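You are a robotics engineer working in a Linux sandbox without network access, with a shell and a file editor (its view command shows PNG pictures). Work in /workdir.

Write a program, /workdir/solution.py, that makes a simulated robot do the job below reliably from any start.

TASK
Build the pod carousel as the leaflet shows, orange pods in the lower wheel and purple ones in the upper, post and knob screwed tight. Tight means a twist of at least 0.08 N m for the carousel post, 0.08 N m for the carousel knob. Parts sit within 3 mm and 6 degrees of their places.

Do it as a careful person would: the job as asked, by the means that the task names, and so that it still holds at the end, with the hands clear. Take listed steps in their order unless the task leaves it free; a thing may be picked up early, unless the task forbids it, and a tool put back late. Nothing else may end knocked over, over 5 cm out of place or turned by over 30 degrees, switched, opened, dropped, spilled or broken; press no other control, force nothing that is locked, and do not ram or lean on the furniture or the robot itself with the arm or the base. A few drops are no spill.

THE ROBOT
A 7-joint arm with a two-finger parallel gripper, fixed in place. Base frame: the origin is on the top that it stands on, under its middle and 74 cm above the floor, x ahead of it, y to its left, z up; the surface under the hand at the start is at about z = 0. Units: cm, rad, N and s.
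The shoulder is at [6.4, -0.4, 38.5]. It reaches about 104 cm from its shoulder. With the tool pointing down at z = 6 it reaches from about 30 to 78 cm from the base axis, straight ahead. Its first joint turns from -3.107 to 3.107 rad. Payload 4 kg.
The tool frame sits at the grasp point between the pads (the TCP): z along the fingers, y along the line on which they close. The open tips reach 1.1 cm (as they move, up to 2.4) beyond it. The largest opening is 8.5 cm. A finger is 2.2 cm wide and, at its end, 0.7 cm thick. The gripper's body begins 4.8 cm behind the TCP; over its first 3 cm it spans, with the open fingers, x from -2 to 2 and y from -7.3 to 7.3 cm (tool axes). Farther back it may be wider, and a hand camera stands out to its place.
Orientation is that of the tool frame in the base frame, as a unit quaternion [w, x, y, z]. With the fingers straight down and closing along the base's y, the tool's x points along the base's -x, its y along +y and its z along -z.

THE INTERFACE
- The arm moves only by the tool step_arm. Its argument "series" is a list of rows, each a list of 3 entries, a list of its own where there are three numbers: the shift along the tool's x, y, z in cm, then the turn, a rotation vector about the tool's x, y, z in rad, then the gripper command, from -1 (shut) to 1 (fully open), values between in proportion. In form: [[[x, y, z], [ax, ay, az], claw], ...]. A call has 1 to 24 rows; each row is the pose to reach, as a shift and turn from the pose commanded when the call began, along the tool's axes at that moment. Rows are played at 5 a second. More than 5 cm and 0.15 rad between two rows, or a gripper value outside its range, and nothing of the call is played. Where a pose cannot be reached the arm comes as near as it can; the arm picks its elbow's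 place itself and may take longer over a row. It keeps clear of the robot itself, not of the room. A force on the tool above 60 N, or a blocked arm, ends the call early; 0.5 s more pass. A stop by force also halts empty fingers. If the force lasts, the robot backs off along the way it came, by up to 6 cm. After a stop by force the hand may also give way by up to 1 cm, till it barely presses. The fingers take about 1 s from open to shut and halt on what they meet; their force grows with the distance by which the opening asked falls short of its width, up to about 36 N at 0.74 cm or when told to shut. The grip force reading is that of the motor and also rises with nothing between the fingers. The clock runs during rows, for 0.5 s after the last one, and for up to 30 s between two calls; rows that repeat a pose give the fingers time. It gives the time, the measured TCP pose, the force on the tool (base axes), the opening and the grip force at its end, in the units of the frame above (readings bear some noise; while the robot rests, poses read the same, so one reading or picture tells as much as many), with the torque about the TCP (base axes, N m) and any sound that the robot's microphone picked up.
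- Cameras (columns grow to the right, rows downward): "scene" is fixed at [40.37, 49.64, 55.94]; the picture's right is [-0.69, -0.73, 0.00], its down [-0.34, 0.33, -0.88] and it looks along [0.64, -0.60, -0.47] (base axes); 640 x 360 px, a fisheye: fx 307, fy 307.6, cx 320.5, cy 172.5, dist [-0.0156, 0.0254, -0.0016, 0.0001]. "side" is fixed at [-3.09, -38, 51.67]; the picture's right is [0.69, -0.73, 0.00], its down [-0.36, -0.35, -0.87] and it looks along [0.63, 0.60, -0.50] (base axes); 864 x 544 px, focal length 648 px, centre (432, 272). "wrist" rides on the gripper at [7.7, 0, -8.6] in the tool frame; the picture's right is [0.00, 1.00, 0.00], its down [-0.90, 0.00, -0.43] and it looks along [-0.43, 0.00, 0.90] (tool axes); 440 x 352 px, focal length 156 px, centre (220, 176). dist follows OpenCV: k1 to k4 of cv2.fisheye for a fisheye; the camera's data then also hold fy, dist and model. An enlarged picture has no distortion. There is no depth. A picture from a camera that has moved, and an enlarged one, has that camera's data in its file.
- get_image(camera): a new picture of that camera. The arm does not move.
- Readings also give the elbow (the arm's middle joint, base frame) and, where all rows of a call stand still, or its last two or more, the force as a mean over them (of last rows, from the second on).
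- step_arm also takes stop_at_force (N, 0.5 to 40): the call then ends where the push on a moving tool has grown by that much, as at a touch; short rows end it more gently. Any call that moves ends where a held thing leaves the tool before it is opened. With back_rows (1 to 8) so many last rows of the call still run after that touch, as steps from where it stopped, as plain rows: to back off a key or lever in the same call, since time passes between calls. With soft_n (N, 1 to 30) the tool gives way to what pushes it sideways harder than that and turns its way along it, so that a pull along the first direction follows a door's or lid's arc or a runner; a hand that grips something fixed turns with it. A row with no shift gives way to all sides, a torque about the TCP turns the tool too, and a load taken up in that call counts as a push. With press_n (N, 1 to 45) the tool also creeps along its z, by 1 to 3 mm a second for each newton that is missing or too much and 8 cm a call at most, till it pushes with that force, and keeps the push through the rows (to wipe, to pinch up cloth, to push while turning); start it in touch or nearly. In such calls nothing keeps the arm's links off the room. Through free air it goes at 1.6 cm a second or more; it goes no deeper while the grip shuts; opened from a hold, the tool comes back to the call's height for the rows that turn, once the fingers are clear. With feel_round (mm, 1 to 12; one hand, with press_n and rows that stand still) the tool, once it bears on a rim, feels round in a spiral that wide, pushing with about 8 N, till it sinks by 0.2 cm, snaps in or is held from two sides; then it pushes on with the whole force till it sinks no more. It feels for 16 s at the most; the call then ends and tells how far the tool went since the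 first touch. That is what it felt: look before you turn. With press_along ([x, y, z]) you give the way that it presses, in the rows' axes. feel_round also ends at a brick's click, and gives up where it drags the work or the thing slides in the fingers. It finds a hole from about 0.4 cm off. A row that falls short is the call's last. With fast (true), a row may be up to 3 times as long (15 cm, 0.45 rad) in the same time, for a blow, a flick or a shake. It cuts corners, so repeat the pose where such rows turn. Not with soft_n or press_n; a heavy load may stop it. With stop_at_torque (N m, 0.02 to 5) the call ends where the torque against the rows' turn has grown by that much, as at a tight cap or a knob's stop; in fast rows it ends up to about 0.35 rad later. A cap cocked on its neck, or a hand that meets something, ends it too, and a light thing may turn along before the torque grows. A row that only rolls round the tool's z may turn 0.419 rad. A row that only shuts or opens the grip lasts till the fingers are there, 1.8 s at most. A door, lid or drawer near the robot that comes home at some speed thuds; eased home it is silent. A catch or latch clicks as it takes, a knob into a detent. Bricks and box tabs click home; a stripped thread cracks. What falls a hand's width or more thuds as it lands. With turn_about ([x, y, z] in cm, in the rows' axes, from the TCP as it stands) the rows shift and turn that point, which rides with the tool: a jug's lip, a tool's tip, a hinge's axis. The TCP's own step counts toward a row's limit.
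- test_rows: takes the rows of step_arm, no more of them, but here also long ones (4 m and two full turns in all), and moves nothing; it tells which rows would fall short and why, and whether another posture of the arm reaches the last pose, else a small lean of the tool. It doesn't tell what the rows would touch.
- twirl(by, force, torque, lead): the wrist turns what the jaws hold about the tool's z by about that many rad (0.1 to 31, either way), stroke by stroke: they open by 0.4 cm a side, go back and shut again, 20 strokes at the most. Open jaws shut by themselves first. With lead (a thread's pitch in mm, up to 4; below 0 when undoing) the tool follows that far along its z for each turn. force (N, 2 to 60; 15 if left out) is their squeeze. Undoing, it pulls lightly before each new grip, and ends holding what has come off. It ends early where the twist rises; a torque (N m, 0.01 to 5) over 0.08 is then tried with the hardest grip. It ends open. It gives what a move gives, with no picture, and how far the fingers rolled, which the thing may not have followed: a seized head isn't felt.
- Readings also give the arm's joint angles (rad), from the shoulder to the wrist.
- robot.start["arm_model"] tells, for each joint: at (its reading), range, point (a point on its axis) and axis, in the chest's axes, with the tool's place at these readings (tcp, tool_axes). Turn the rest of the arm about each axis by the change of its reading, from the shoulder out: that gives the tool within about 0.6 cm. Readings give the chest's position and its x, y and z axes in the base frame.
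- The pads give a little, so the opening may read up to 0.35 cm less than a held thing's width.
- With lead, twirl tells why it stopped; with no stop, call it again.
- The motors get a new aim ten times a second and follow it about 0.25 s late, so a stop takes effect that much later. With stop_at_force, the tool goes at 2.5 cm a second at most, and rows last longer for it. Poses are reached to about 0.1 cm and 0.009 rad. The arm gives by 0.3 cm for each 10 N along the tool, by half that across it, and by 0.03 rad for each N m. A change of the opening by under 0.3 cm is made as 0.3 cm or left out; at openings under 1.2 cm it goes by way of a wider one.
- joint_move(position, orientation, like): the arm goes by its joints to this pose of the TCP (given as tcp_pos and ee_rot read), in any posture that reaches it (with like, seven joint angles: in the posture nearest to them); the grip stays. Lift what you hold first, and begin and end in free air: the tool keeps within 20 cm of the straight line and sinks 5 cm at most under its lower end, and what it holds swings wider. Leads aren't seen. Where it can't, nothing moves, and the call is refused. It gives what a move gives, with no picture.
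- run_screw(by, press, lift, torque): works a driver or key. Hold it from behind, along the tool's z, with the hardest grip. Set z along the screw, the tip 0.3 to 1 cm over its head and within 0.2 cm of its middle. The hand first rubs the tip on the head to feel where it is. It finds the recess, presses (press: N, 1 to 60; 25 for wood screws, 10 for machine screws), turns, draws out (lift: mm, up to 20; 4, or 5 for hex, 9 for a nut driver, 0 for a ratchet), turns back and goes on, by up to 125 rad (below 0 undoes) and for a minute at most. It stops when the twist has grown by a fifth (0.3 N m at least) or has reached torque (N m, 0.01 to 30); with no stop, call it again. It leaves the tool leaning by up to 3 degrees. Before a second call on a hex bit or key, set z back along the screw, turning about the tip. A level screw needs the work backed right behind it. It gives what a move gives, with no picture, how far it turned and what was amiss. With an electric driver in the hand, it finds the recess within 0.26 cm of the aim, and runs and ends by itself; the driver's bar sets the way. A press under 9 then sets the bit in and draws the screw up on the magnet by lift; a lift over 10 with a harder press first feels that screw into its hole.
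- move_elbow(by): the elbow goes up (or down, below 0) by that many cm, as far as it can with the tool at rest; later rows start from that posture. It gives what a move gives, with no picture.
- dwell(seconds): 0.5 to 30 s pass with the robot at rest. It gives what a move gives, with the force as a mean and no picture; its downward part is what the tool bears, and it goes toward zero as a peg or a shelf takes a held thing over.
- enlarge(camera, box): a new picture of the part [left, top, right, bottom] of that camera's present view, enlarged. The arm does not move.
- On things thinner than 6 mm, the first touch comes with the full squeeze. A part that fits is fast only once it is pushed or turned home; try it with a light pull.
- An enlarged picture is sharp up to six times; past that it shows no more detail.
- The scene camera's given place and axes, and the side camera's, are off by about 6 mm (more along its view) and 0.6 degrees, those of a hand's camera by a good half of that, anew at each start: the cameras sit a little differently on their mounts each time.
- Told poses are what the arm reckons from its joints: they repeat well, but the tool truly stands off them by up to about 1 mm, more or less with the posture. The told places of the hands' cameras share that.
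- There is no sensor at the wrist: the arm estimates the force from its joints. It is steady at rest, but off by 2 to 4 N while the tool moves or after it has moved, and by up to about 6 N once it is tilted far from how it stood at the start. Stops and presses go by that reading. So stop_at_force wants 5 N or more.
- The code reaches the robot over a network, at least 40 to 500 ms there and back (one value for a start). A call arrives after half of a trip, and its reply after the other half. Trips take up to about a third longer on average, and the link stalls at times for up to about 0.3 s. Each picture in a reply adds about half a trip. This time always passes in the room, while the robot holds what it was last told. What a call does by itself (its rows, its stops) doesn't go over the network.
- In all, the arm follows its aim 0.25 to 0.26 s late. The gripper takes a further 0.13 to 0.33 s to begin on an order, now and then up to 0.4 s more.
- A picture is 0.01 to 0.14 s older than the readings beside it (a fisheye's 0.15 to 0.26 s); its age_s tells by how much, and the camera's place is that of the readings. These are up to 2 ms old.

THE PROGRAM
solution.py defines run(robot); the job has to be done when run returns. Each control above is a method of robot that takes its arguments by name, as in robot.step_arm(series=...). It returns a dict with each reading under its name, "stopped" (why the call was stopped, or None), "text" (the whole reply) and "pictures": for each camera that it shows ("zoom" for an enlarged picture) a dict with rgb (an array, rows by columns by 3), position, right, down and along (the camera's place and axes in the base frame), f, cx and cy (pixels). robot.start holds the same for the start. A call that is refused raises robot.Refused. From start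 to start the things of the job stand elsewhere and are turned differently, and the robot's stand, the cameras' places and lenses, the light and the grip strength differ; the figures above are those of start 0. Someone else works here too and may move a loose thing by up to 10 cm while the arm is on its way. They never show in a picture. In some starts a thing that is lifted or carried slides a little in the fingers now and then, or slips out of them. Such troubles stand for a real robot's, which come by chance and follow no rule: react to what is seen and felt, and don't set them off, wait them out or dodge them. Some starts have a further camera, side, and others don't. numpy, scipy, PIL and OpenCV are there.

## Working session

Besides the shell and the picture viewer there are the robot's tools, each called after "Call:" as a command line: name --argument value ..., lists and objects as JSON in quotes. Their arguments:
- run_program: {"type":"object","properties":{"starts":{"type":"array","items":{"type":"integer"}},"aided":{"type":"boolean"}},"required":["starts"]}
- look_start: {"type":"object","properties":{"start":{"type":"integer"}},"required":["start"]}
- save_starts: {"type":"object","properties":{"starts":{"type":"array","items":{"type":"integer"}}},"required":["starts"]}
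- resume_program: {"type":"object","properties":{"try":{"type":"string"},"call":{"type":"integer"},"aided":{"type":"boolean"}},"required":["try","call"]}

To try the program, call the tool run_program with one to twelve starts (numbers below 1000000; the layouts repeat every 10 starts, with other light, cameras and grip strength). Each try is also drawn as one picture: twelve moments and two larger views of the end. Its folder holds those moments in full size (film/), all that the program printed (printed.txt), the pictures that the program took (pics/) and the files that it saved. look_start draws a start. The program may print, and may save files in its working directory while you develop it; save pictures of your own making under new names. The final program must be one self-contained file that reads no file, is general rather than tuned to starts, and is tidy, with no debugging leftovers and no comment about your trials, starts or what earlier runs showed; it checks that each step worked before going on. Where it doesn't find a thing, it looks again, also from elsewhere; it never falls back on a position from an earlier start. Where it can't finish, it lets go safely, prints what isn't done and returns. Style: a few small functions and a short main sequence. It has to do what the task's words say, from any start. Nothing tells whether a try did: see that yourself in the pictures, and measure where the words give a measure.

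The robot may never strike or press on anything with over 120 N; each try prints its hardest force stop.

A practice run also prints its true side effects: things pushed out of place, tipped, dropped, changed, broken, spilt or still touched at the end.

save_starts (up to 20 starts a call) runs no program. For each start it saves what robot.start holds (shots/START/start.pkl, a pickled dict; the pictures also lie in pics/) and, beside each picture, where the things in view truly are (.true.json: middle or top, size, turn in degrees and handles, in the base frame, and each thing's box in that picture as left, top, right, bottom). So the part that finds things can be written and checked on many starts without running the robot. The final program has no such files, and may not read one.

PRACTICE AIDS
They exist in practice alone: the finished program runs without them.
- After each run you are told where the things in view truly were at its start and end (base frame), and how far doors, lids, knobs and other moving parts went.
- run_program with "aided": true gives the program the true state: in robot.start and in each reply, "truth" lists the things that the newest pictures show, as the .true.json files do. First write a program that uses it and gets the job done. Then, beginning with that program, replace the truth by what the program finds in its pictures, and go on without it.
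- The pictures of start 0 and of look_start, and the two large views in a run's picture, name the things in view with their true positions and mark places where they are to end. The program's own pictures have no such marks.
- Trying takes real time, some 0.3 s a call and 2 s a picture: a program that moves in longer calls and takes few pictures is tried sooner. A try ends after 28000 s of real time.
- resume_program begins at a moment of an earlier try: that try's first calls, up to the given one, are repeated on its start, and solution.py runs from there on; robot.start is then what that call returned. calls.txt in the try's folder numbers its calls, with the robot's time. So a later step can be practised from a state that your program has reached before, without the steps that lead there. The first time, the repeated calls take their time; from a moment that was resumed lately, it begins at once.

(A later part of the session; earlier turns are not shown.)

```bash
cd /workdir && cat src/e_arm.py src/d_room.py; sed -n 312,317p src/f_job.py
```

```text
# ---------------------------------------------------------------- moving and looking

class Arm:
    """The robot, with the pose it was last told and the part it holds.

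    mount: the camera's true pose in its told one. datum: the robot's frame in one whose z is 0 on the table.
    failed: poses that have led to nothing.
    """

    def __init__(self, robot, room):
        self.robot, self.room, self.held, self.claw, self.failed, self.surveyed = robot, room, None, 1.0, [], False
        self.mount = self.datum = np.eye(4)
        self.read(robot.start)
        self.aim = self.pose

    def read(self, reply):
        w, x, y, z = reply['ee_rot']
        self.pose = self.datum @ shift(reply['tcp_pos']) @ turn(Rotation.from_quat([x, y, z, w]).as_rotvec())
        self.q, self.opening, self.squeeze = np.array(reply['joint angles']), reply['opening'], reply['finger_force']

    def finish(self, reply, goal):
        """Takes in the reply to a move; tells whether the goal was reached."""
        self.read(reply)
        arrived = not reply['stopped'] and close(goal, self.pose, 0.7, 0.05)
        self.aim = goal if arrived else self.pose
        slack = self.squeeze < 3 and self.opening < 4.25 * (self.claw + 1) + 0.1
        if self.held and ('left the tool' in reply['text'] or slack or self.opening < self.held.shape.grip_over[1] - 0.55):
            self.lose()
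        return arrived

    def lose(self):
        part, self.held = self.load[0], None
        self.room.note_fall(part)
        raise Retry(f'the {part.shape.name} left the fingers')

    @property
    def load(self):
        return [Thing(self.held.shape, self.pose @ self.held.pose)] if self.held else []

    def body(self):
        """Points on the hand and on what it holds, wherever that may slide to, in the tool's frame."""
        hand = hand_points(round(self.opening, 1))
        if not self.held:
            return hand
        slides = up(tip(self.opening) - 0.5) @ turn(Y, [-0.3, 0, 0.3]) @ up(1.1 - tip(self.opening))
        return np.vstack([hand, *carry(slides @ self.held.pose, self.held.shape.hull[::2])])

    def line(self, goal, force=None, step=3.0):
        """Moves straight to a pose, stopping at a touch if a force is given; tells whether it got there."""
        start, way = self.aim, inv(self.aim) @ goal
        count = int(max(norm(place_of(way)) / step, norm(rotvec(way)) / 0.12)) + 1
        shares = np.arange(1, count + 1)[:24] / count
        rows = [[(place_of(way) * share).tolist(), (rotvec(way) * share).tolist(), self.claw] for share in shares]
        reply = self.robot.step_arm(series=rows, **({'stop_at_force': force} if force else {}))
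        arrived = self.finish(reply, start @ shift(rows[-1][0]) @ turn(rows[-1][1]))
        if "on the row's line" in reply['text']:
            share = place_of(inv(start) @ self.pose) @ place_of(way) / (norm(place_of(way)) ** 2 + 1e-9)
            self.aim = start @ shift(place_of(way) * share) @ turn(rotvec(way) * share)
        return arrived and (count <= 24 or self.line(goal, force, step))

    def grip(self, opening):
        claw, self.claw = self.claw, float(np.clip(opening / 4.25 - 1, -1, 1))
        if claw != self.claw:
            self.finish(self.robot.step_arm(series=[[[0, 0, 0], [0, 0, 0], self.claw]] * 2), self.aim)

    def swing(self, q, halvings=3):
        """Goes to a posture by the joints, in shorter moves if a long one is refused."""
        pose = tool_at(q)
        x, y, z, w = Rotation.from_matrix(pose[:3, :3]).as_quat().tolist()
        position = place_of(inv(self.datum) @ pose).tolist()
        try:
            reply = self.robot.joint_move(position=position, orientation=[w, x, y, z], like=q.tolist())
        except self.robot.Refused:
            if abs(q - self.q).max() > 0.25 and halvings:
                for posture in ((self.q + q) / 2, q):
                    self.swing(posture, halvings - 1)
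            elif not self.line(pose):
                raise Retry('the arm found no way') from None
        else:
            if not self.finish(reply, pose) and reply['stopped']:
                raise Retry('the arm was stopped on its way')

    def routes(self, goal):
        """Ways to a pose, the low and direct ones first: each is where to rise to and the postures to go by from there."""
        ends = []
        for level in range(0, 50, 2):
            start, end = lifted(self.aim, level), joints(lifted(goal, level))
            posture = self.q if start is self.aim else np.unwrap([self.q, joints(start)], axis=0)[1]
            if not ends or abs(np.subtract(ends[-1][1:], [posture, end])).max() > 0.01:
                ends.append((start, posture, end))
                yield start, chain(posture, end)
                if self.held and (way := straight_chain(posture, end)) is not None:
                    yield start, way
        x, y, z, yaw, lean = np.random.default_rng(0).uniform([-25, -25, 20, -4, -0.6], [25, 25, 42, 4, 0.9], (250, 5)).T
        tools = shift(self.room.stack[0].middle + np.transpose([x, y, z])) @ pointing(yaw, lean)
        vias = joints(tools[strain(tools, 0) < 2])
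        for via in sorted(vias, key=lambda via: norm(via - ends[0][1]) + norm(via - ends[0][2])):
            for start, posture, end in ends[len(ends) // 3::len(ends) // 2 + 1]:
                yield start, np.vstack([chain(posture, via), chain(via, end)[1:]])

    def route(self, goal):
        """The first way to a pose that clears everything, else the one that comes least near to things."""
        relief, body, options = self.room.relief(), self.body(), []
        for start, way in self.routes(goal):
            danger = relief.danger(carry(tool_at(np.linspace(way[:-1], way[1:], 9)[1:].reshape(-1, 7)[:-1]), body))
            options.append((danger, start, way[1:]))
            if not danger:
                break
        return min(options, key=lambda option: option[0])[1:]

    def travel(self, goal):
        self.failed.append(goal)
        if not close(self.aim, goal):
            start, postures = self.route(goal)
            if start is not self.aim:
                self.line(start)
            for q in postures:
                self.swing(q)
        if not close(self.aim, goal, 0.01, 0.001) and not self.line(goal):
            raise Retry('the arm fell short')
        self.failed.pop()

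    def carry_to(self, goal):
        """Travels with a load; if the goal is high up, keeps the load low until it is close by."""
        relief, body, back = self.room.relief(), self.body(), place_of(self.aim - goal) * [1, 1, 0]
        rise = carry(goal, body)[:, 2].min() - 6
        if rise > 4 and self.aim[2, 3] < goal[2, 3] - 4:
            for distance, angle in product((14, 17, 20, 24), (0, 25, -25, 50, -50)):
                stop = shift(carry(turn(Z, angle * DEG), [back])[0] * distance / (norm(back) + 0.1) - rise * Z) @ goal
                if distance < norm(back) - 3 and strain(stop[None], rise) < 2 and not relief.danger(carry(stop, body)):
                    self.travel(stop)
                    break
        self.travel(goal)

    def picture(self, frame=None):
        reply = self.robot.enlarge(camera='wrist', box=frame) if frame else self.robot.get_image(camera='wrist')
        return View(reply['pictures']['zoom' if frame else 'wrist'], self.pose, self.opening, self.mount, self.datum)

    def zoom(self, things, margin=1.2):
        """An enlarged picture of these things."""
        points = carry(inv(self.pose @ LENS @ self.mount), np.vstack([piece for thing in things for piece in thing.pieces]))
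        size = np.array([WIDE, HIGH])
        pixels = (size / 2 + FOCAL * points[:, :2] / np.maximum(points[:, 2:], 1)).clip(0, size)
        low, high = pixels.min(0), pixels.max(0)
        half = size / 2 * np.clip(((high - low + 2 * margin * FOCAL / norm(points.mean(0))) / size).max(), 1 / 6, 0.99)
        centre = np.clip((low + high) / 2, half, size - half)
        return self.picture([*(centre - half).tolist(), *(centre + half).tolist()])

    def effort(self, tools):
        """The cost of going to these poses: low for staying, high where the arm has failed before."""
        def near(pose, distance, angle):
            return (norm(place_of(tools - pose), axis=1) < distance) & (norm((tools - pose)[:, :3, :3], axis=(1, 2)) < angle)

        way = norm((joints(tools) - self.q) * [1, 1, 1, 1, 1, 1, 0.5], axis=-1)
        return 0.25 * way + 2.5 * ~near(self.aim, 1.1, 0.11) + sum(4 * near(pose, 2, 0.4) for pose in self.failed)

    def look_at(self, point, eyes, distances=(21, 26, 32)):
        """Brings the camera safely over a point, on another side than the eyes used so far, and adds it to these."""
        options = box(np.arange(0, 360, 20) * DEG, np.array([0, 25, 50, -25]) * DEG, distances, np.array([-10, 8]) * DEG)
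        yaw, lean, distance, inward = options.T
        aims = place_of(LENS) + distance[:, None] * (np.outer(np.cos(inward), Z) - np.outer(np.sin(inward), X))
        tools = shift(point) @ pointing(yaw, lean) @ shift(-aims)
        slant = (place_of(tools @ LENS) - point) / distance[:, None]
        cost = strain(tools, 0) + self.effort(tools) + 0.08 * distance + 4 * (1 - slant[:, 2])
        cost += sum(8 * behind(place_of(tools @ LENS), point * [1, 1, 0] + z * Z, [PLATE]) for z in (1, 3, 5))
        for eye in eyes:
            cost += 6 * (slant @ (eye - point) / norm(eye - point) > 0.95)
        if self.held:
            cost += 2 * (inward > 0)
        relief, body = self.room.relief(), self.body()
        for tool in tools[np.argsort(cost)[:np.isfinite(cost).sum()]]:
            if not relief.danger(carry(tool, body) - 1.5 * Z):
                self.travel(tool)
                eyes.append(place_of(tool @ LENS))
                return True
        return False


def close(pose, other, distance=1.2, angle=0.15):
    way = inv(pose) @ other
    return norm(place_of(way)) < distance and norm(rotvec(way)) < angle


def lifted(pose, level):
    """The pose raised straight up toward a level, as far as the arm can follow."""
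    for rise in np.arange(level - pose[2, 3], 0.5, -2):
        if np.isfinite(strain(pose[None], rise)[0]):
            return up(rise) @ pose
    return pose


def chain(start, end):
    """Postures from one to another, with the joints turning evenly."""
    return np.linspace(start, end, int(abs(end - start)[:6].max() / 0.8) + 2)


def straight_chain(start, end):
    """Postures from one to another that keep the tool on a straight line, if there are such."""
    tools = tool_at(np.linspace(start, end, int((abs(end - start) * [2, 2, 2, 2, 2, 2, 1]).max()) + 2))
    tools[:, :3, 3] = np.linspace(*place_of(tools[[0, -1]]), len(tools))
    way = np.vstack([start, joints(tools[1:])])
    if np.isfinite(strain(tools[1:], 0)).all() and abs(np.diff(way, axis=0)).max() < 1.2:
        return way


# ---------------------------------------------------------------- what stands where

REACH, FINE = 125, 4
GROUND = box(np.arange(-REACH, REACH) + 0.5, np.arange(-REACH, REACH) + 0.5, [0])
TALL = np.where(norm(GROUND, axis=1) < 52, 28, 70)
BASE = [skin(PLATE, 3), pillar(0, 0, 12.1, 1.3), pillar(0, 0, 8.5, 7)]
ROBOT = BASE + [pillar(6, 0, 6.5, 70), pillar(-5.5, 17, 4, 90)]


def as_map(values):
    return values.reshape(2 * REACH, -1).astype(np.uint8)


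class Room:
    """The carousel so far, the loose parts, and which squares of the table have been seen bare.

    doubted: sightings that did not hold. missed: parts as they were before they went. fallen: those still to look after.
    upset: the shapes that may lie otherwise than usual. eyes: the places from which the table has been searched.
    """

    def __init__(self, stack, wood, leaflets=()):
        self.stack, self.wood, self.leaflets = stack, wood, leaflets
        self.loose, self.doubted, self.missed, self.fallen, self.eyes, self.upset = [], [], [], [], [], set()
        self.oddness, self.weight = np.ones(len(GROUND)), np.full(len(GROUND), 1e-9)
        self.table = self.floor = np.zeros(len(GROUND), bool)

    def see(self, view, held=()):
        """Takes in a picture: forgets what has gone, adds what is new and marks the bare table."""
        scale = view.focal / view.eye[2]
        pieces = [piece for thing in [*self.stack, *held] for piece in thing.pieces]
        tint = tints(view, self.wood)
        odd = np.max([tint['grey'], tint['green'], tint['purple'], tint['brass'] - 0.3], 0)
        base = view.paint(BASE, 0.3 * scale) & (np.maximum(tint['purple'], tint['brass']) < 0.5)
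        hidden = view.hand_mask() | view.paint(pieces, 0.6 * scale) | base
        for thing in list(self.loose):
            mask = view.paint(thing.pieces)
            if mask.sum() > 60 and view.inside(view.project(np.vstack(thing.pieces))).all() and not hidden[mask].any():
                if np.mean(odd[mask] > 0.4) < 0.05:
                    self.loose.remove(thing)
                    self.missed.append(thing)
        sharp = [thing for thing in self.loose if thing.blur < 1.3 * norm(thing.middle - view.eye) / view.focal]
        for thing in detect(view, self.wood, hidden, sharp + self.doubted, SHAPES[1:], self.upset):
            self.add(thing)
        covered = view.paint([piece for thing in self.loose + self.stack for piece in thing.pieces], 0.6 * scale)
        hidden |= view.paint([carry(pose, np.vstack([LEAFLET, STAND])) for pose in self.leaflets], 0.4 * scale)
        pixels = view.project(GROUND)
        near = np.flatnonzero(view.inside(pixels) & (norm(GROUND - view.eye, axis=1) < 2.2 * view.eye[2]))
        column, row = pixels[near].round().astype(int).T
        weight = view.eye[2] ** 2 / norm(GROUND[near] - view.eye, axis=1) ** 4 * np.where(covered, 0.01, ~hidden)[row, column]
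        self.weight[near] += weight
        self.oddness[near] += (np.where(covered, 0.2, odd.clip(0, 1))[row, column] - self.oddness[near]) * weight / self.weight[near]

    def add(self, thing):
        rivals = [old for old in self.loose if norm(old.middle - thing.middle) < (5 if old.shape is thing.shape is POST else 3)]
        if all(thing.match > old.match - 0.1 * (old.shape is thing.shape) for old in rivals):
            self.loose = [old for old in self.loose if old not in rivals] + [thing]
            under = KDTree(np.vstack(thing.pieces) * [1, 1, 0]).query(GROUND, distance_upper_bound=3)[0] < 3
            self.oddness[under] = np.minimum(self.oddness[under], 0.2)

    def note_fall(self, part):
        self.upset.add(part.shape)
        self.missed.append(part)
        self.fallen.append(part)

    def like(self, part):
        """The loose things of the part's shape at the part's place."""
        return [thing for thing in self.loose if thing.shape is part.shape and norm(thing.middle - part.middle) < 2.5]

    def mapped(self, views):
        """Takes in views all round; outlines the table and, beyond its edge near the robot, the floor, where no wall stands."""
        for view in views:
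            self.see(view)
        distance = norm(GROUND, axis=1)
        wood = cv2.morphologyEx(as_map((self.oddness < 0.22) & (distance > 22)), cv2.MORPH_OPEN, disc(2))
        bare, tiled = np.any(blobs(wood, 150), 0).ravel(), (self.oddness > 0.25) & (self.oddness < 0.85)
        beyond = (GROUND @ circle(180).T).astype(np.float32)
        beyond -= beyond[bare].max(0)
        length = np.minimum((beyond[bare] > -4).sum(0), (abs(beyond[tiled] - 2) < 2).sum(0))
        front = np.argmax(length * (beyond[distance.argmin()] > -35))
        self.table = beyond.max(1) < 1
        self.floor = (beyond[:, front] > -1) & (beyond[:, [front - 45, front - 135]].max(1) < 0)
        return self

    def find_leaflet(self, views):
        """Finds the leaflet near the foot: roughly by its lower edge on the map, then by its outline in the views."""
        def oddness(xs, ys):
            cells = carry(poses, box(xs, ys, [0]))[..., :2] + REACH - 0.5
            return map_coordinates(self.oddness.reshape(2 * REACH, -1), np.moveaxis(cells, -1, 0), order=1).mean(-1)

        def outline(x, blur):
            pose, corners = rough @ shift([*x[:2], 0]) @ turn(Z, x[2] * DEG), LEAFLET
            points, ahead = (carry(pose, np.linspace(corners[:-1], corners[1:], 50)[part].reshape(-1, 3))
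                             for part in (np.s_[:-1], np.s_[1:]))
            steps = []
            for view in views:
                pixels = view.project(points)
                way, shown = view.project(ahead) - pixels, view.inside(pixels) & ~view.behind_robot(points)
                if shown.any():
                    steps.extend(view.edge(pixels[None, shown], across(way[shown]), blur)[0])
            return np.mean(steps or 0)

        odd, front = as_map(self.oddness > 0.45), np.linspace(-20, 20, 9)
        border = (widen(odd, 1) & widen(1 - odd, 1)).ravel() & (norm(GROUND - self.stack[0].middle, axis=1) < 38)
        poses = (shift(GROUND[border])[:, None] @ turn(Z, np.arange(0, 360, 3) * DEG)).reshape(-1, 4, 4)
        ends = [oddness([20 * s, 18.5 * s], [1.2, 2]) - oddness([22.3 * s, 24 * s], [0.4, 1.4]) for s in (-1, 1)]
        rough, x = poses[np.min([oddness(front, [1.2, 3]) - oddness(front, [-0.5, -2]), *ends], 0).argmax()], np.zeros(3)
        for blur in (4.0, 2.0, 1.0):
            start = {'initial_simplex': x + 0.2 * blur * np.eye(4, 3), 'maxfev': 40}
            x = minimize(lambda x: -outline(x, blur), x, method='Nelder-Mead', options=start).x
        return [rough @ shift([*x[:2], 0]) @ turn(Z, x[2] * DEG)] if outline(x, 1.0) > 0.42 else []

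    def relief(self, without=None, also=()):
        pieces = [piece for thing in [*self.loose, *self.stack, *also] if thing is not without for piece in thing.pieces]
        return Relief(ROBOT + pieces, self.leaflets, ((self.oddness > 0.45) | ~self.table) & ~self.floor)

    def clearings(self):
        """For each square of the table, the distance to anything but bare table."""
        return distances((self.oddness < 0.33) & (self.relief().at(GROUND, 1) == 0) & self.table & ~self.floor)


def distances(free):
    return cv2.distanceTransform(cv2.medianBlur(as_map(free), 3), cv2.DIST_L2, 5).ravel()


def tops(pieces):
    """A fine map of how high these convex pieces reach."""
    heights = np.zeros((2 * REACH * FINE,) * 2, np.float32)
    for piece in sorted(pieces, key=lambda piece: piece[:, 2].max()):
        corners = ((piece[:, 1::-1] + REACH) * FINE - 0.5) * 16
        cv2.fillConvexPoly(heights, cv2.convexHull(corners.astype(np.int32)), float(piece[:, 2].max()), cv2.LINE_8, 4)
    return heights


def lookup(heights, points):
    index = ((points[..., :2] + REACH) * FINE).astype(int).clip(0, len(heights) - 1)
    return heights[index[..., 0], index[..., 1]]


class Relief:
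    """Heights over the table, in layers: known things with three margins, and unknown ground with two."""

    def __init__(self, pieces, leaflets, odd):
        self.pieces, self.leaflets, heights = pieces, leaflets, tops(pieces)
        odd = cv2.medianBlur(as_map(odd & (self.to_leaflet(GROUND) > 2.2)), 3)
        odd[REACH - 14:REACH + 14, REACH - 15:REACH + 24] = 0
        large = cv2.morphologyEx(cv2.morphologyEx(odd, cv2.MORPH_CLOSE, disc(2)), cv2.MORPH_OPEN, disc(3))
        unknown = np.maximum(5 * odd, as_map(TALL) * large)
        self.maps = [cv2.dilate(heights, disc(margin * FINE)) for margin in (0, 0.5, 1.25)]
        self.maps += [cv2.dilate(unknown, disc(margin)).repeat(FINE, 0).repeat(FINE, 1) for margin in (0, 3)]

    def at(self, points, layer):
        return lookup(self.maps[layer], points)

    def sheltered(self, points):
        """Which points lie in the free space under something that overhangs."""
        floor = cv2.dilate(tops([piece for piece in self.pieces if piece[:, 2].min() < 3]), disc(0.3 * FINE))
        roof = 99 - cv2.dilate(tops([piece * [1, 1, -1] + 99 * Z for piece in self.pieces if piece[:, 2].min() >= 3]), disc(1.25 * FINE))
        return (lookup(floor, points) + 0.1 < points[..., 2]) & (points[..., 2] + 0.4 < lookup(roof, points) % 99)

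    def to_leaflet(self, points):
        """How far points are from the leaflet and its stand."""
        for pose in self.leaflets:
            x, y, z = np.moveaxis(carry(inv(pose), points), -1, 0)
            return np.max([abs(x) - 21, 0.5 * (z - 0.4) - 0.866 * y, z - 26.5, y - 19.5], 0)
        return np.full(points.shape[:-1], 99.0)

    def crowding(self, points):
        """For each set of points: infinite if it touches something known, else a cost for coming near things."""
        sunk = [self.at(points, layer) - points[..., 2] for layer in range(5)]
        cost = 1.5 * (sunk[1].max(-1) > -0.08) + 0.5 * (sunk[2].max(-1) > -0.08)
        cost += sum(weight * np.sqrt(np.maximum(depth, 0).sum(-1)) for weight, depth in zip((1.0, 0.07), sunk[3:]))
        cost += np.interp(self.to_leaflet(points).min(-1), [-2, 0, 1.5], [50, 3, 0], left=np.inf)
        return np.where(sunk[0].max(-1) > -0.08, np.inf, cost)

    def danger(self, points):
        """How many points in transit come into the space to be left round things; those that may touch count far more."""
        z, leaflet = points[..., 2], self.to_leaflet(points)
        near = (np.maximum(self.at(points, 2), self.at(points, 4)) + 1.2 > z) | (leaflet < 1.5)
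        return near.sum() + 30 * ((np.maximum(self.at(points, 0), self.at(points, 3)) > z) | (leaflet < 0)).sum()
    spins = heading(wheels[0].pose[:3, 0]) + SPINS[::6] if shape is WHEEL and wheels else SPINS
    level = sum({FOOT: 1.85, POST: 1.4}.get(thing.shape, thing.shape.height) for thing in stack if thing.shape not in PODS)
    level, top = {POST: (level, FOOT.height), KNOB: (POST_TOP - 1, POST_TOP)}.get(shape, (level, POST_TOP))
    return Seats(shift(place_of(stack[0].pose)) @ up(level) @ turn(Z, spins), 0 * spins, top - level, shape in THREADS)
```

```bash
cd /workdir && cat src/a_geom.py src/b_see.py
```

```text
"""Builds the pod carousel, finding its parts with the wrist camera. Lengths are in cm, angles in rad."""
from collections import Counter
from contextlib import suppress
from dataclasses import dataclass
from functools import lru_cache
from itertools import product

import cv2
import numpy as np
from numpy.linalg import inv, norm
from scipy.ndimage import binary_fill_holes, map_coordinates
from scipy.optimize import least_squares, minimize
from scipy.spatial import KDTree
from scipy.spatial.transform import Rotation

X, Y, Z = np.eye(3)
DEG = np.pi / 180


class GiveUp(Exception):
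    """The job cannot go on."""


class Retry(Exception):
    """A step went wrong and has to begin again."""


# ---------------------------------------------------------------- poses (4 x 4 matrices, also in stacks)

def shift(v):
    v = np.asarray(v, float)
    pose = np.tile(np.eye(4), v.shape[:-1] + (1, 1))
    pose[..., :3, 3] = v
    return pose


def turn(axis, angle=1.0):
    v = np.asarray(angle, float)[..., None] * axis
    pose = shift(0 * v)
    pose[..., :3, :3] = Rotation.from_rotvec(v.reshape(-1, 3)).as_matrix().reshape(v.shape + (3,))
    return pose


def up(height):
    return shift(np.asarray(height, float)[..., None] * Z)


def carry(pose, points):
    return np.asarray(points) @ pose[..., :3, :3].swapaxes(-1, -2) + pose[..., None, :3, 3]


def place_of(pose):
    return pose[..., :3, 3]


def rotvec(pose):
    return Rotation.from_matrix(pose[:3, :3]).as_rotvec()


def heading(v):
    return np.arctan2(v[..., 1], v[..., 0])


def circle(count):
    angle = np.arange(count) * 2 * np.pi / count
    return np.stack([np.cos(angle), np.sin(angle), 0 * angle], 1)


# ---------------------------------------------------------------- the parts

class Shape:
    """A part made of turned bodies, each given by its section as (radius, height) corners, anticlockwise.

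    rests: the tilts in degrees at which it can lie, the usual one first.
    grip: how far up its axis it is held and how wide it is there. grip_over: the same when it stands on its head.
    least: how well it has to match a picture to count as seen.
    """

    def __init__(self, name, colour, section, rests=(0,), grip=None, grip_over=None, least=0.33, cup=None):
        self.name, self.colour, self.rests, self.grip, self.grip_over = name, colour, rests, grip, grip_over or grip
        bodies = [(np.zeros(3), section)] + [(at, cup) for at in (CUPS if cup else ())]
        self.height, self.least = max(z for _, z in section), least
        self.cones = np.array([[*at[:2], *a, *b] for at, s in bodies for a, b in zip(s, s[1:] + s[:1]) if a[0] + b[0]])
        rims = [self.rim(at, *corners) for at, s in bodies for corners in zip(s[-1:] + s, s, s[1:] + s[:1]) if corners[1][0]]
        self.rims = [np.concatenate(column) for column in zip(*rims)]
        self.pieces = [np.vstack([[x, y, 0] + r * circle(20) + z * Z for r, z in ((r0, z0), (r1, z1))])
                       for x, y, r0, z0, r1, z1 in self.cones if z1 > z0]
        self.pieces += [box((0, 3), (-0.5, 0.5), (0, 0.8)) @ turn(Z, k * 90 * DEG)[:3, :3] for k in range(4 if cup else 0)]
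        self.hull = np.vstack(self.pieces)
        self.radius = norm(self.hull[:, :2], axis=1).max()

    @staticmethod
    def rim(at, before, corner, after):
        """Points round a corner of the section, their tangents, the normals on both sides and whether it is sharp."""
        ring = circle(max(16, int(30 * corner[0])))
        sides = [np.subtract(b, a) / norm(np.subtract(b, a)) for a, b in ((before, corner), (corner, after))]
        sharp = np.full(len(ring), sides[0] @ sides[1] < 0.8)
        return (at + corner[0] * ring + corner[1] * Z, np.cross(Z, ring), *(dz * ring - dr * Z for dr, dz in sides), sharp)

    def outline(self, eye):
        """Points and tangents of the edges that face an eye, all in the part's frame."""
        points, tangents, first, second, sharp = self.rims
        front = [((eye - points) * normal).sum(1) > 0 for normal in (first, second)]
        shown = (front[0] != front[1]) | (sharp & front[0])
        points, tangents = [points[shown]], [tangents[shown]]
        for x, y, r0, z0, r1, z1 in self.cones:
            v = eye - [x, y, z0]
            cosine = ((z1 - z0) * r0 + (r1 - r0) * v[2]) / ((z1 - z0) * norm(v[:2]) + 1e-9)
            if z1 > z0 and abs(cosine) < 1:
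                count = int(np.ceil(np.hypot(r1 - r0, z1 - z0) / 0.2))
                for angle in heading(v) + np.arccos(cosine) * np.array([-1, 1]):
                    out = np.cos(angle) * X + np.sin(angle) * Y
                    side = (r1 - r0) * out + (z1 - z0) * Z
                    points.append([x, y, z0] + r0 * out + np.outer((np.arange(count) + 0.5) / count, side))
                    tangents.append(np.tile(side / norm(side), (count, 1)))
        return np.vstack(points), np.vstack(tangents)

    def hides(self, points, eye):
        """Which of the points the part hides from an eye, all in the part's frame."""
        x, y, r0, z0, r1, z1 = self.cones.T[:, None]
        way = (eye - points) / norm(eye - points, axis=1, keepdims=True)
        px, py, pz, dx, dy, dz = (column[:, None] for column in (*points.T, *way.T))
        px, py, pz, dr, dh = px - x, py - y, pz - z0, r1 - r0, z1 - z0 + 1e-4
        radius, growth = r0 - 0.02 * np.sign(z1 - z0) + pz * dr / dh, dz * dr / dh
        a, b, c = dx * dx + dy * dy - growth ** 2, px * dx + py * dy - radius * growth, px * px + py * py - radius ** 2
        with np.errstate(invalid='ignore', divide='ignore'):
            far = (np.sqrt(b * b - a * c) * np.array([-1, 1])[:, None, None] - b) / a
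            along = (pz + far * dz) / dh
            return ((far > 0.1) & (along > 0) & (along < 1)).any((0, 2))


def box(*spans):
    return np.array(list(product(*spans)), float)


def pillar(x, y, radius, height):
    return np.vstack([[x, y, z] + radius * circle(24) for z in (0, height)])


def tube(radius, height):
    return [(0.74, 0), (radius, 0), (radius, height), (0.74, height)]


def pod(name, colour):
    section = [(0, 0), (1.82, 0), (2.28, 4.32), (2.52, 4.32), (2.52, 4.42), (0, 4.42)]
    return Shape(name, colour, section, (0, 82, 180), (3.7, 4.8), (3.2, 4.55), least=0.42)


CUPS = 5.5 * circle(4)
FOOT = Shape('foot', 'black', [(0, 0), (5.8, 0), (6, 0.3), (6, 1), (1.6, 1.85), (0.4, 1.85), (0.4, 2.8), (0, 2.8)])
POST = Shape('post', 'grey', [(0, 0), (1.48, 0), (1.48, 1.4), (0.69, 1.4), (0.69, 11.77), (0.51, 12.1), (0.26, 12.1),
                              (0.26, 13.1), (0, 13.1)], (94, 0), (9, 1.4))
BEARING = Shape('bearing', 'brass', tube(1.88, 1.2), (0,), (0.6, 3.8))
WHEEL = Shape('wheel', 'green', tube(1.39, 2.4), (0,), (1.8, 2.8),
              cup=[(0, 0), (2.44, 0), (2.6, 1.62), (2.29, 1.62), (2.1, 0.37), (0, 0.37)])
SLEEVE = Shape('sleeve', 'grey', tube(1.3, 4.4), (0, 90), (2.8, 2.6))
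KNOB = Shape('knob', 'black', [(0, 0), (1, 0), (1, 1.2), (0.83, 1.83), (0.83, 2.6), (1.68, 3.13), (1.68, 4.24), (1.41, 4.8),
                               (0, 4.8)], (78, 0, 180), (3.7, 3.4))
PODS = ORANGE, PURPLE = pod('orange pod', 'orange'), pod('purple pod', 'purple')
SHAPES = [FOOT, POST, BEARING, WHEEL, SLEEVE, KNOB, ORANGE, PURPLE]
CAROUSEL = Shape('carousel', None, [(0, 0), (8.1, 0), (8.1, 16), (0, 16)])
LEAFLET = np.array([(-21, 15, 26.4), (-21, 0, 0.4), (21, 0, 0.4), (21, 15, 26.4)])
STAND = box((-21, 21), (0, 19.5), [0])
PLATE = ((-9, 12.1), (-13, 21.7), (6.8, 10))   # the robot's base plate, which overhangs the table


@dataclass(eq=False)
class Thing:
    shape: Shape
    pose: np.ndarray
    match: float = 0.0
    blur: float = 9.0

    def point(self, height):
        return carry(self.pose, [height * Z])[0]

    @property
    def middle(self):
        return self.point(self.shape.height / 2)

    @property
    def lying(self):
        return abs(self.pose[2, 2]) < 0.7

    @property
    def grip(self):
        return self.shape.grip if self.pose[2, 2] > -0.7 else self.shape.grip_over

    @property
    def pieces(self):
        return [carry(self.pose, piece) for piece in self.shape.pieces]

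    def hides(self, points, eye):
        back = inv(self.pose)
        return self.shape.hides(carry(back, points), carry(back, [eye])[0])


def resting(shape, tilt, yaw, xy):
    """The part lying on the table, its middle over xy. A pod on its side sinks a little, as its rim gives."""
    pose, sink = turn(Z, yaw) @ turn(Y, tilt * DEG) @ up(-shape.height / 2), 0.1 * (shape in PODS and tilt % 180 > 0)
    return Thing(shape, shift([*xy[:2], -carry(pose, shape.hull)[:, 2].min() - sink]) @ pose)


# ---------------------------------------------------------------- the hand

LENS = shift([7.7, 0, -8.6]) @ turn(Y, -25.58 * DEG) @ turn(Z, 90 * DEG)
FOCAL, WIDE, HIGH = 156, 440, 352


def tip(opening):
    """How far the finger tips reach beyond the TCP."""
    return np.sqrt(5.75 ** 2 - (opening / 2 - 0.55) ** 2) - 3.3


def hand_boxes(opening):
    """The fingers, their links and the palm as spans along the tool's axes."""
    h, t = opening / 2, tip(opening)
    finger = [((-1.1, 1.1), (h, h + 0.7), (t - 3.75, t)), ((-0.8, 0.8), (h + 0.7, h + 1.35), (t - 3.75, t - 0.7)),
              ((-1.4, 1.4), (h, h + 3.2), (t - 5.5, t - 3.4)), ((-1.9, 1.9), (h, 6.3 + opening / 8.5), (-9, t - 5)),
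              ((-1.9, 1.9), (0.6 * h, h), (-9, t - 5.6))]
    return [(x, (side * y[0], side * y[1]), z) for side in (-1, 1) for x, y, z in finger] + [((-1.9, 1.9), (-3.7, 3.7), (-9.3, -4.8))]


def skin(spans, spacing):
    """Points on the surface of a box."""
    lines = [np.linspace(a, b, int(np.ceil(abs(b - a) / spacing)) + 1) for a, b in spans]
    points = box(*lines)
    return points[np.isclose(points[..., None], spans).any((1, 2))]


@lru_cache(None)
def hand_points(opening):
    """Points on the whole hand, with its cameras and the wrist."""
    fittings = [((-5.5, -3.3), (-1.7, 1.7), (-12.2, -8.7)), ((3.5, 9.8), (-1.4, 1.4), (-12, -8.6)),
                ((3.5, 7.8), (-4.4, 4.4), (-17, -14.2))]
    wrist = [(3.8 if z > -25 else 5) * circle(16) + z * Z for z in np.arange(-9.4, -36, -1.8)]
    return np.vstack([skin(spans, 0.75 if spans[0][1] < 1.2 else 1.4) for spans in hand_boxes(opening) + fittings] + wrist)


def pointing(yaw, lean):
    """The tool with its fingers down, then leant by lean toward yaw, the side that its camera is on."""
    return turn(Z, yaw) @ turn(Y, -np.asarray(lean)) @ turn(X, np.pi)


# ---------------------------------------------------------------- the arm's joints, with the elbow up

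SHOULDER, UPPER_ARM, FOREARM, HAND = np.array([6.0, 0, 38.5]), 42.08, 31.43, 30.95


def joints(tool):
    wrist = place_of(tool) - HAND * tool[..., :3, 2] - SHOULDER
    elbow = np.arccos(np.clip(((wrist ** 2).sum(-1) - UPPER_ARM ** 2 - FOREARM ** 2) / (2 * UPPER_ARM * FOREARM), -1, 1))
    shoulder = (np.arctan2(norm(wrist[..., :2], axis=-1), wrist[..., 2])
                - np.arctan2(FOREARM * np.sin(elbow), UPPER_ARM + FOREARM * np.cos(elbow)))
    rest = turn(Y, -shoulder - elbow) @ turn(Z, -heading(wrist)) @ tool @ turn(Z, np.pi)
    side = np.where(rest[..., 0, 2] < 0, -1, 1)
    return np.stack([heading(wrist), shoulder, 0 * elbow, elbow, -np.arctan2(side * rest[..., 1, 2], side * rest[..., 0, 2]),
                     side * np.arccos(rest[..., 2, 2].clip(-1, 1)), -np.arctan2(side * rest[..., 2, 1], -side * rest[..., 2, 0])], -1)


def tool_at(q):
    q = np.moveaxis(q, -1, 0)
    return (shift(SHOULDER) @ turn(Z, q[0]) @ turn(Y, q[1]) @ up(UPPER_ARM) @ turn(Z, -q[2]) @ turn(Y, q[3]) @ up(FOREARM)
            @ turn(Z, -q[4]) @ turn(Y, q[5]) @ turn(Z, np.pi - q[6]) @ up(HAND))


def strain(tools, rise):
    """The cost of moving straight up by rise from these poses: it grows near limits and the wrist's dead point."""
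    heights = np.linspace(0, rise, int(rise / 3) + 2)
    q = joints(up(heights)[:, None] @ tools)
    spare = np.min([q[..., 3] - 0.3, 2.48 - q[..., 3], abs(q[..., 5]) - 0.3, 1.97 - abs(q[..., 5]), 2.1 - q[..., 1],
                    2.9 - abs(q[..., 0])], (0, 1))
    twist = np.interp(abs(q[..., 6]).max(0), [2.6, 2.85, np.pi], [0, 1, 5])
    smooth = abs(np.diff(np.unwrap(q, axis=0), axis=0)).max((0, 2)) < 0.4
    return np.where(smooth & (spare > 0), 4 * np.maximum(0.25 - spare, 0) + twist, np.inf)


# ---------------------------------------------------------------- pictures

class View:
    """A wrist picture with its camera's pose, as logarithms of brightness, red over green and green over blue."""

    def __init__(self, picture, tool, opening, mount=np.eye(4), datum=np.eye(4)):
        self.told = shift(picture['position'])
        self.told[:3, :3] = np.transpose([picture['right'], picture['down'], picture['along']])
        self.focal, self.centre = picture['f'], np.array([picture['cx'], picture['cy']]) - 0.5
        self.tool, self.opening, self.camera = tool, opening, datum @ self.told @ mount
        logs = np.log(cv2.GaussianBlur(picture['rgb'].astype(np.float32), (0, 0), 0.7) + 4)
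        self.image = np.dstack([logs.mean(2), logs[..., 0] - logs[..., 1], logs[..., 1] - logs[..., 2]])
        self.size = self.image.shape[:2]
        self.slopes = {}

    @property
    def eye(self):
        return place_of(self.camera)

    def project(self, points):
        v = carry(inv(self.camera), points)
        return self.centre + self.focal * v[..., :2] / np.maximum(v[..., 2:], 0.3)

    def on_level(self, pixel, z):
        ray = self.camera[:3, :3] @ [*(pixel - self.centre), self.focal]
        return self.eye + ray * (z - self.eye[2]) / min(ray[2], -1e-3)

    def inside(self, pixels, margin=2):
        return ((pixels > margin) & (pixels < np.array(self.size[::-1]) - 1 - margin)).all(-1)

    def paint(self, pieces, grow=0):
        """The pixels that these convex pieces cover."""
        mask = np.zeros(self.size, np.uint8)
        for piece in pieces:
            ahead = piece[(piece - self.eye) @ self.camera[:3, 2] > 0.5]
            if len(ahead):
                corners = np.clip(self.project(ahead), -3000, 3000) * 16
                cv2.fillConvexPoly(mask, cv2.convexHull(corners.astype(np.int32)), 1, cv2.LINE_8, 4)
        return widen(mask, grow)

    def hand_mask(self):
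        return self.paint([carry(self.tool, box(*spans)) for spans in hand_boxes(self.opening)], 0.045 * self.focal)

    def behind_robot(self, points):
        back = inv(self.tool)
        return (behind(carry(back, points), carry(back, [self.eye])[0], hand_boxes(self.opening))
                | behind(points, self.eye, [PLATE]))

    def edge(self, pixels, normals, blur):
        """From 0 to 1: how plain a step in colour lies across the normals at these pixels."""
        if blur not in self.slopes:
            smooth = cv2.GaussianBlur(self.image * np.float32([1, 2.5, 2]), (0, 0), blur)
            self.slopes[blur] = [cv2.Sobel(smooth, -1, k, 1 - k, scale=(blur + 0.5) / 3.2) for k in (1, 0)]
        pixels = pixels.astype(np.float32)
        change = sum(cv2.remap(slope, pixels, None, cv2.INTER_LINEAR) * normals[:, k, None].astype(np.float32)
                     for k, slope in enumerate(self.slopes[blur]))
        step = np.sqrt(np.einsum('ijk,ijk->ij', change, change))
        return step / (step + 0.6)


def behind(points, eye, boxes):
    """Which of the points the boxes hide from an eye."""
    points = points[:, None, :, None]
    with np.errstate(invalid='ignore', divide='ignore'):
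        cuts = (np.array(boxes) - points) / (eye[:, None] - points)
    return (np.maximum(cuts.min(3).max(2), 0) < np.minimum(cuts.max(3).min(2), 1)).any(1)


def disc(radius):
    return cv2.getStructuringElement(cv2.MORPH_ELLIPSE, (2 * int(round(radius)) + 1,) * 2)


def widen(mask, pixels):
    return cv2.dilate(mask.astype(np.uint8), disc(pixels)) > 0


def across(ways):
    return ways[:, ::-1] * [1, -1] / (norm(ways, axis=1, keepdims=True) + 1e-12)


def visible_edges(view, things, others=()):
    """The things' edge points that the view shows, their normals in the picture, and their share of all edge points."""
    points, ahead = [], []
    for thing in things:
        at, tangent = thing.shape.outline(carry(inv(thing.pose), [view.eye])[0])
        points.append(carry(thing.pose, at))
        ahead.append(carry(thing.pose, at + 0.01 * tangent))
    some = slice(None, None, sum(map(len, points)) // 500 + 1)
    points, ahead = np.vstack(points)[some], np.vstack(ahead)[some]
    own = ~np.any([thing.hides(points, view.eye) for thing in things], 0)
    points, ahead = points[own], ahead[own]
    pixels = view.project(points)
    shown = view.inside(pixels) & ~view.behind_robot(points)
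    for other in others:
        shown &= ~other.hides(points, view.eye)
    return points[shown], across((view.project(ahead) - pixels)[shown]), shown.mean()


def fit(view, things, slack, others=(), axes=np.eye(4)):
    """Moves the things, as one body, onto the view's edges. Returns how well they then match.

    slack: how far they may be off, as three shifts and three turns along the axes.
    """
    random = np.random.default_rng(0)
    slack = np.array(slack, float)
    spread = np.diag(slack)
    for _ in range(5):
        points, normals, _ = visible_edges(view, things, others)
        if len(points) < 20:
            return 0.0
        frame = shift(things[0].middle - place_of(axes)) @ axes
        pixels = view.project(points)
        nudges = frame @ shift(np.eye(6, 3) * 1e-4) @ turn(np.eye(6, 3, -3) * 1e-4) @ inv(frame)
        motion = (view.project(carry(nudges, points)) - pixels) / 1e-4
        best = np.zeros(6)
        for _ in range(3):
            tries = best + random.standard_normal((200, 6)) @ spread
            moves = np.tensordot(tries, motion, 1)
            reach = (moves * normals).sum(2).std(0).mean()
            blur = 2.0 ** np.clip(np.round(np.log2(reach / 2 + 1e-6)), 0, 3)
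            elite = tries[np.argsort(-view.edge(pixels + moves, normals, blur).mean(1))[:30]]
            best = elite.mean(0)
            spread = np.linalg.cholesky(0.8 * np.cov(elite.T) + 0.2 * spread.T @ spread + 1e-14 * np.eye(6)).T
        for thing in things:
            thing.pose = frame @ shift(best[:3]) @ turn(best[3:]) @ inv(frame) @ thing.pose
    return match(view, things, others)


def match(view, things, others=()):
    """From 0 to 1: how well the things' edges lie on those of the view."""
    points, normals, _ = visible_edges(view, things, others)
    if len(points) < 20:
        return 0.0
    gap = max(2.0, 0.09 * view.focal / norm(things[0].middle - view.eye))
    before, at, after = view.edge(view.project(points) + np.multiply.outer([-gap, 0, gap], normals), normals, 1.0)
    return float(np.mean((at > 0.1) & (at > before) & (at > after)) + at.mean() + np.percentile(at, 25)) / 3
```

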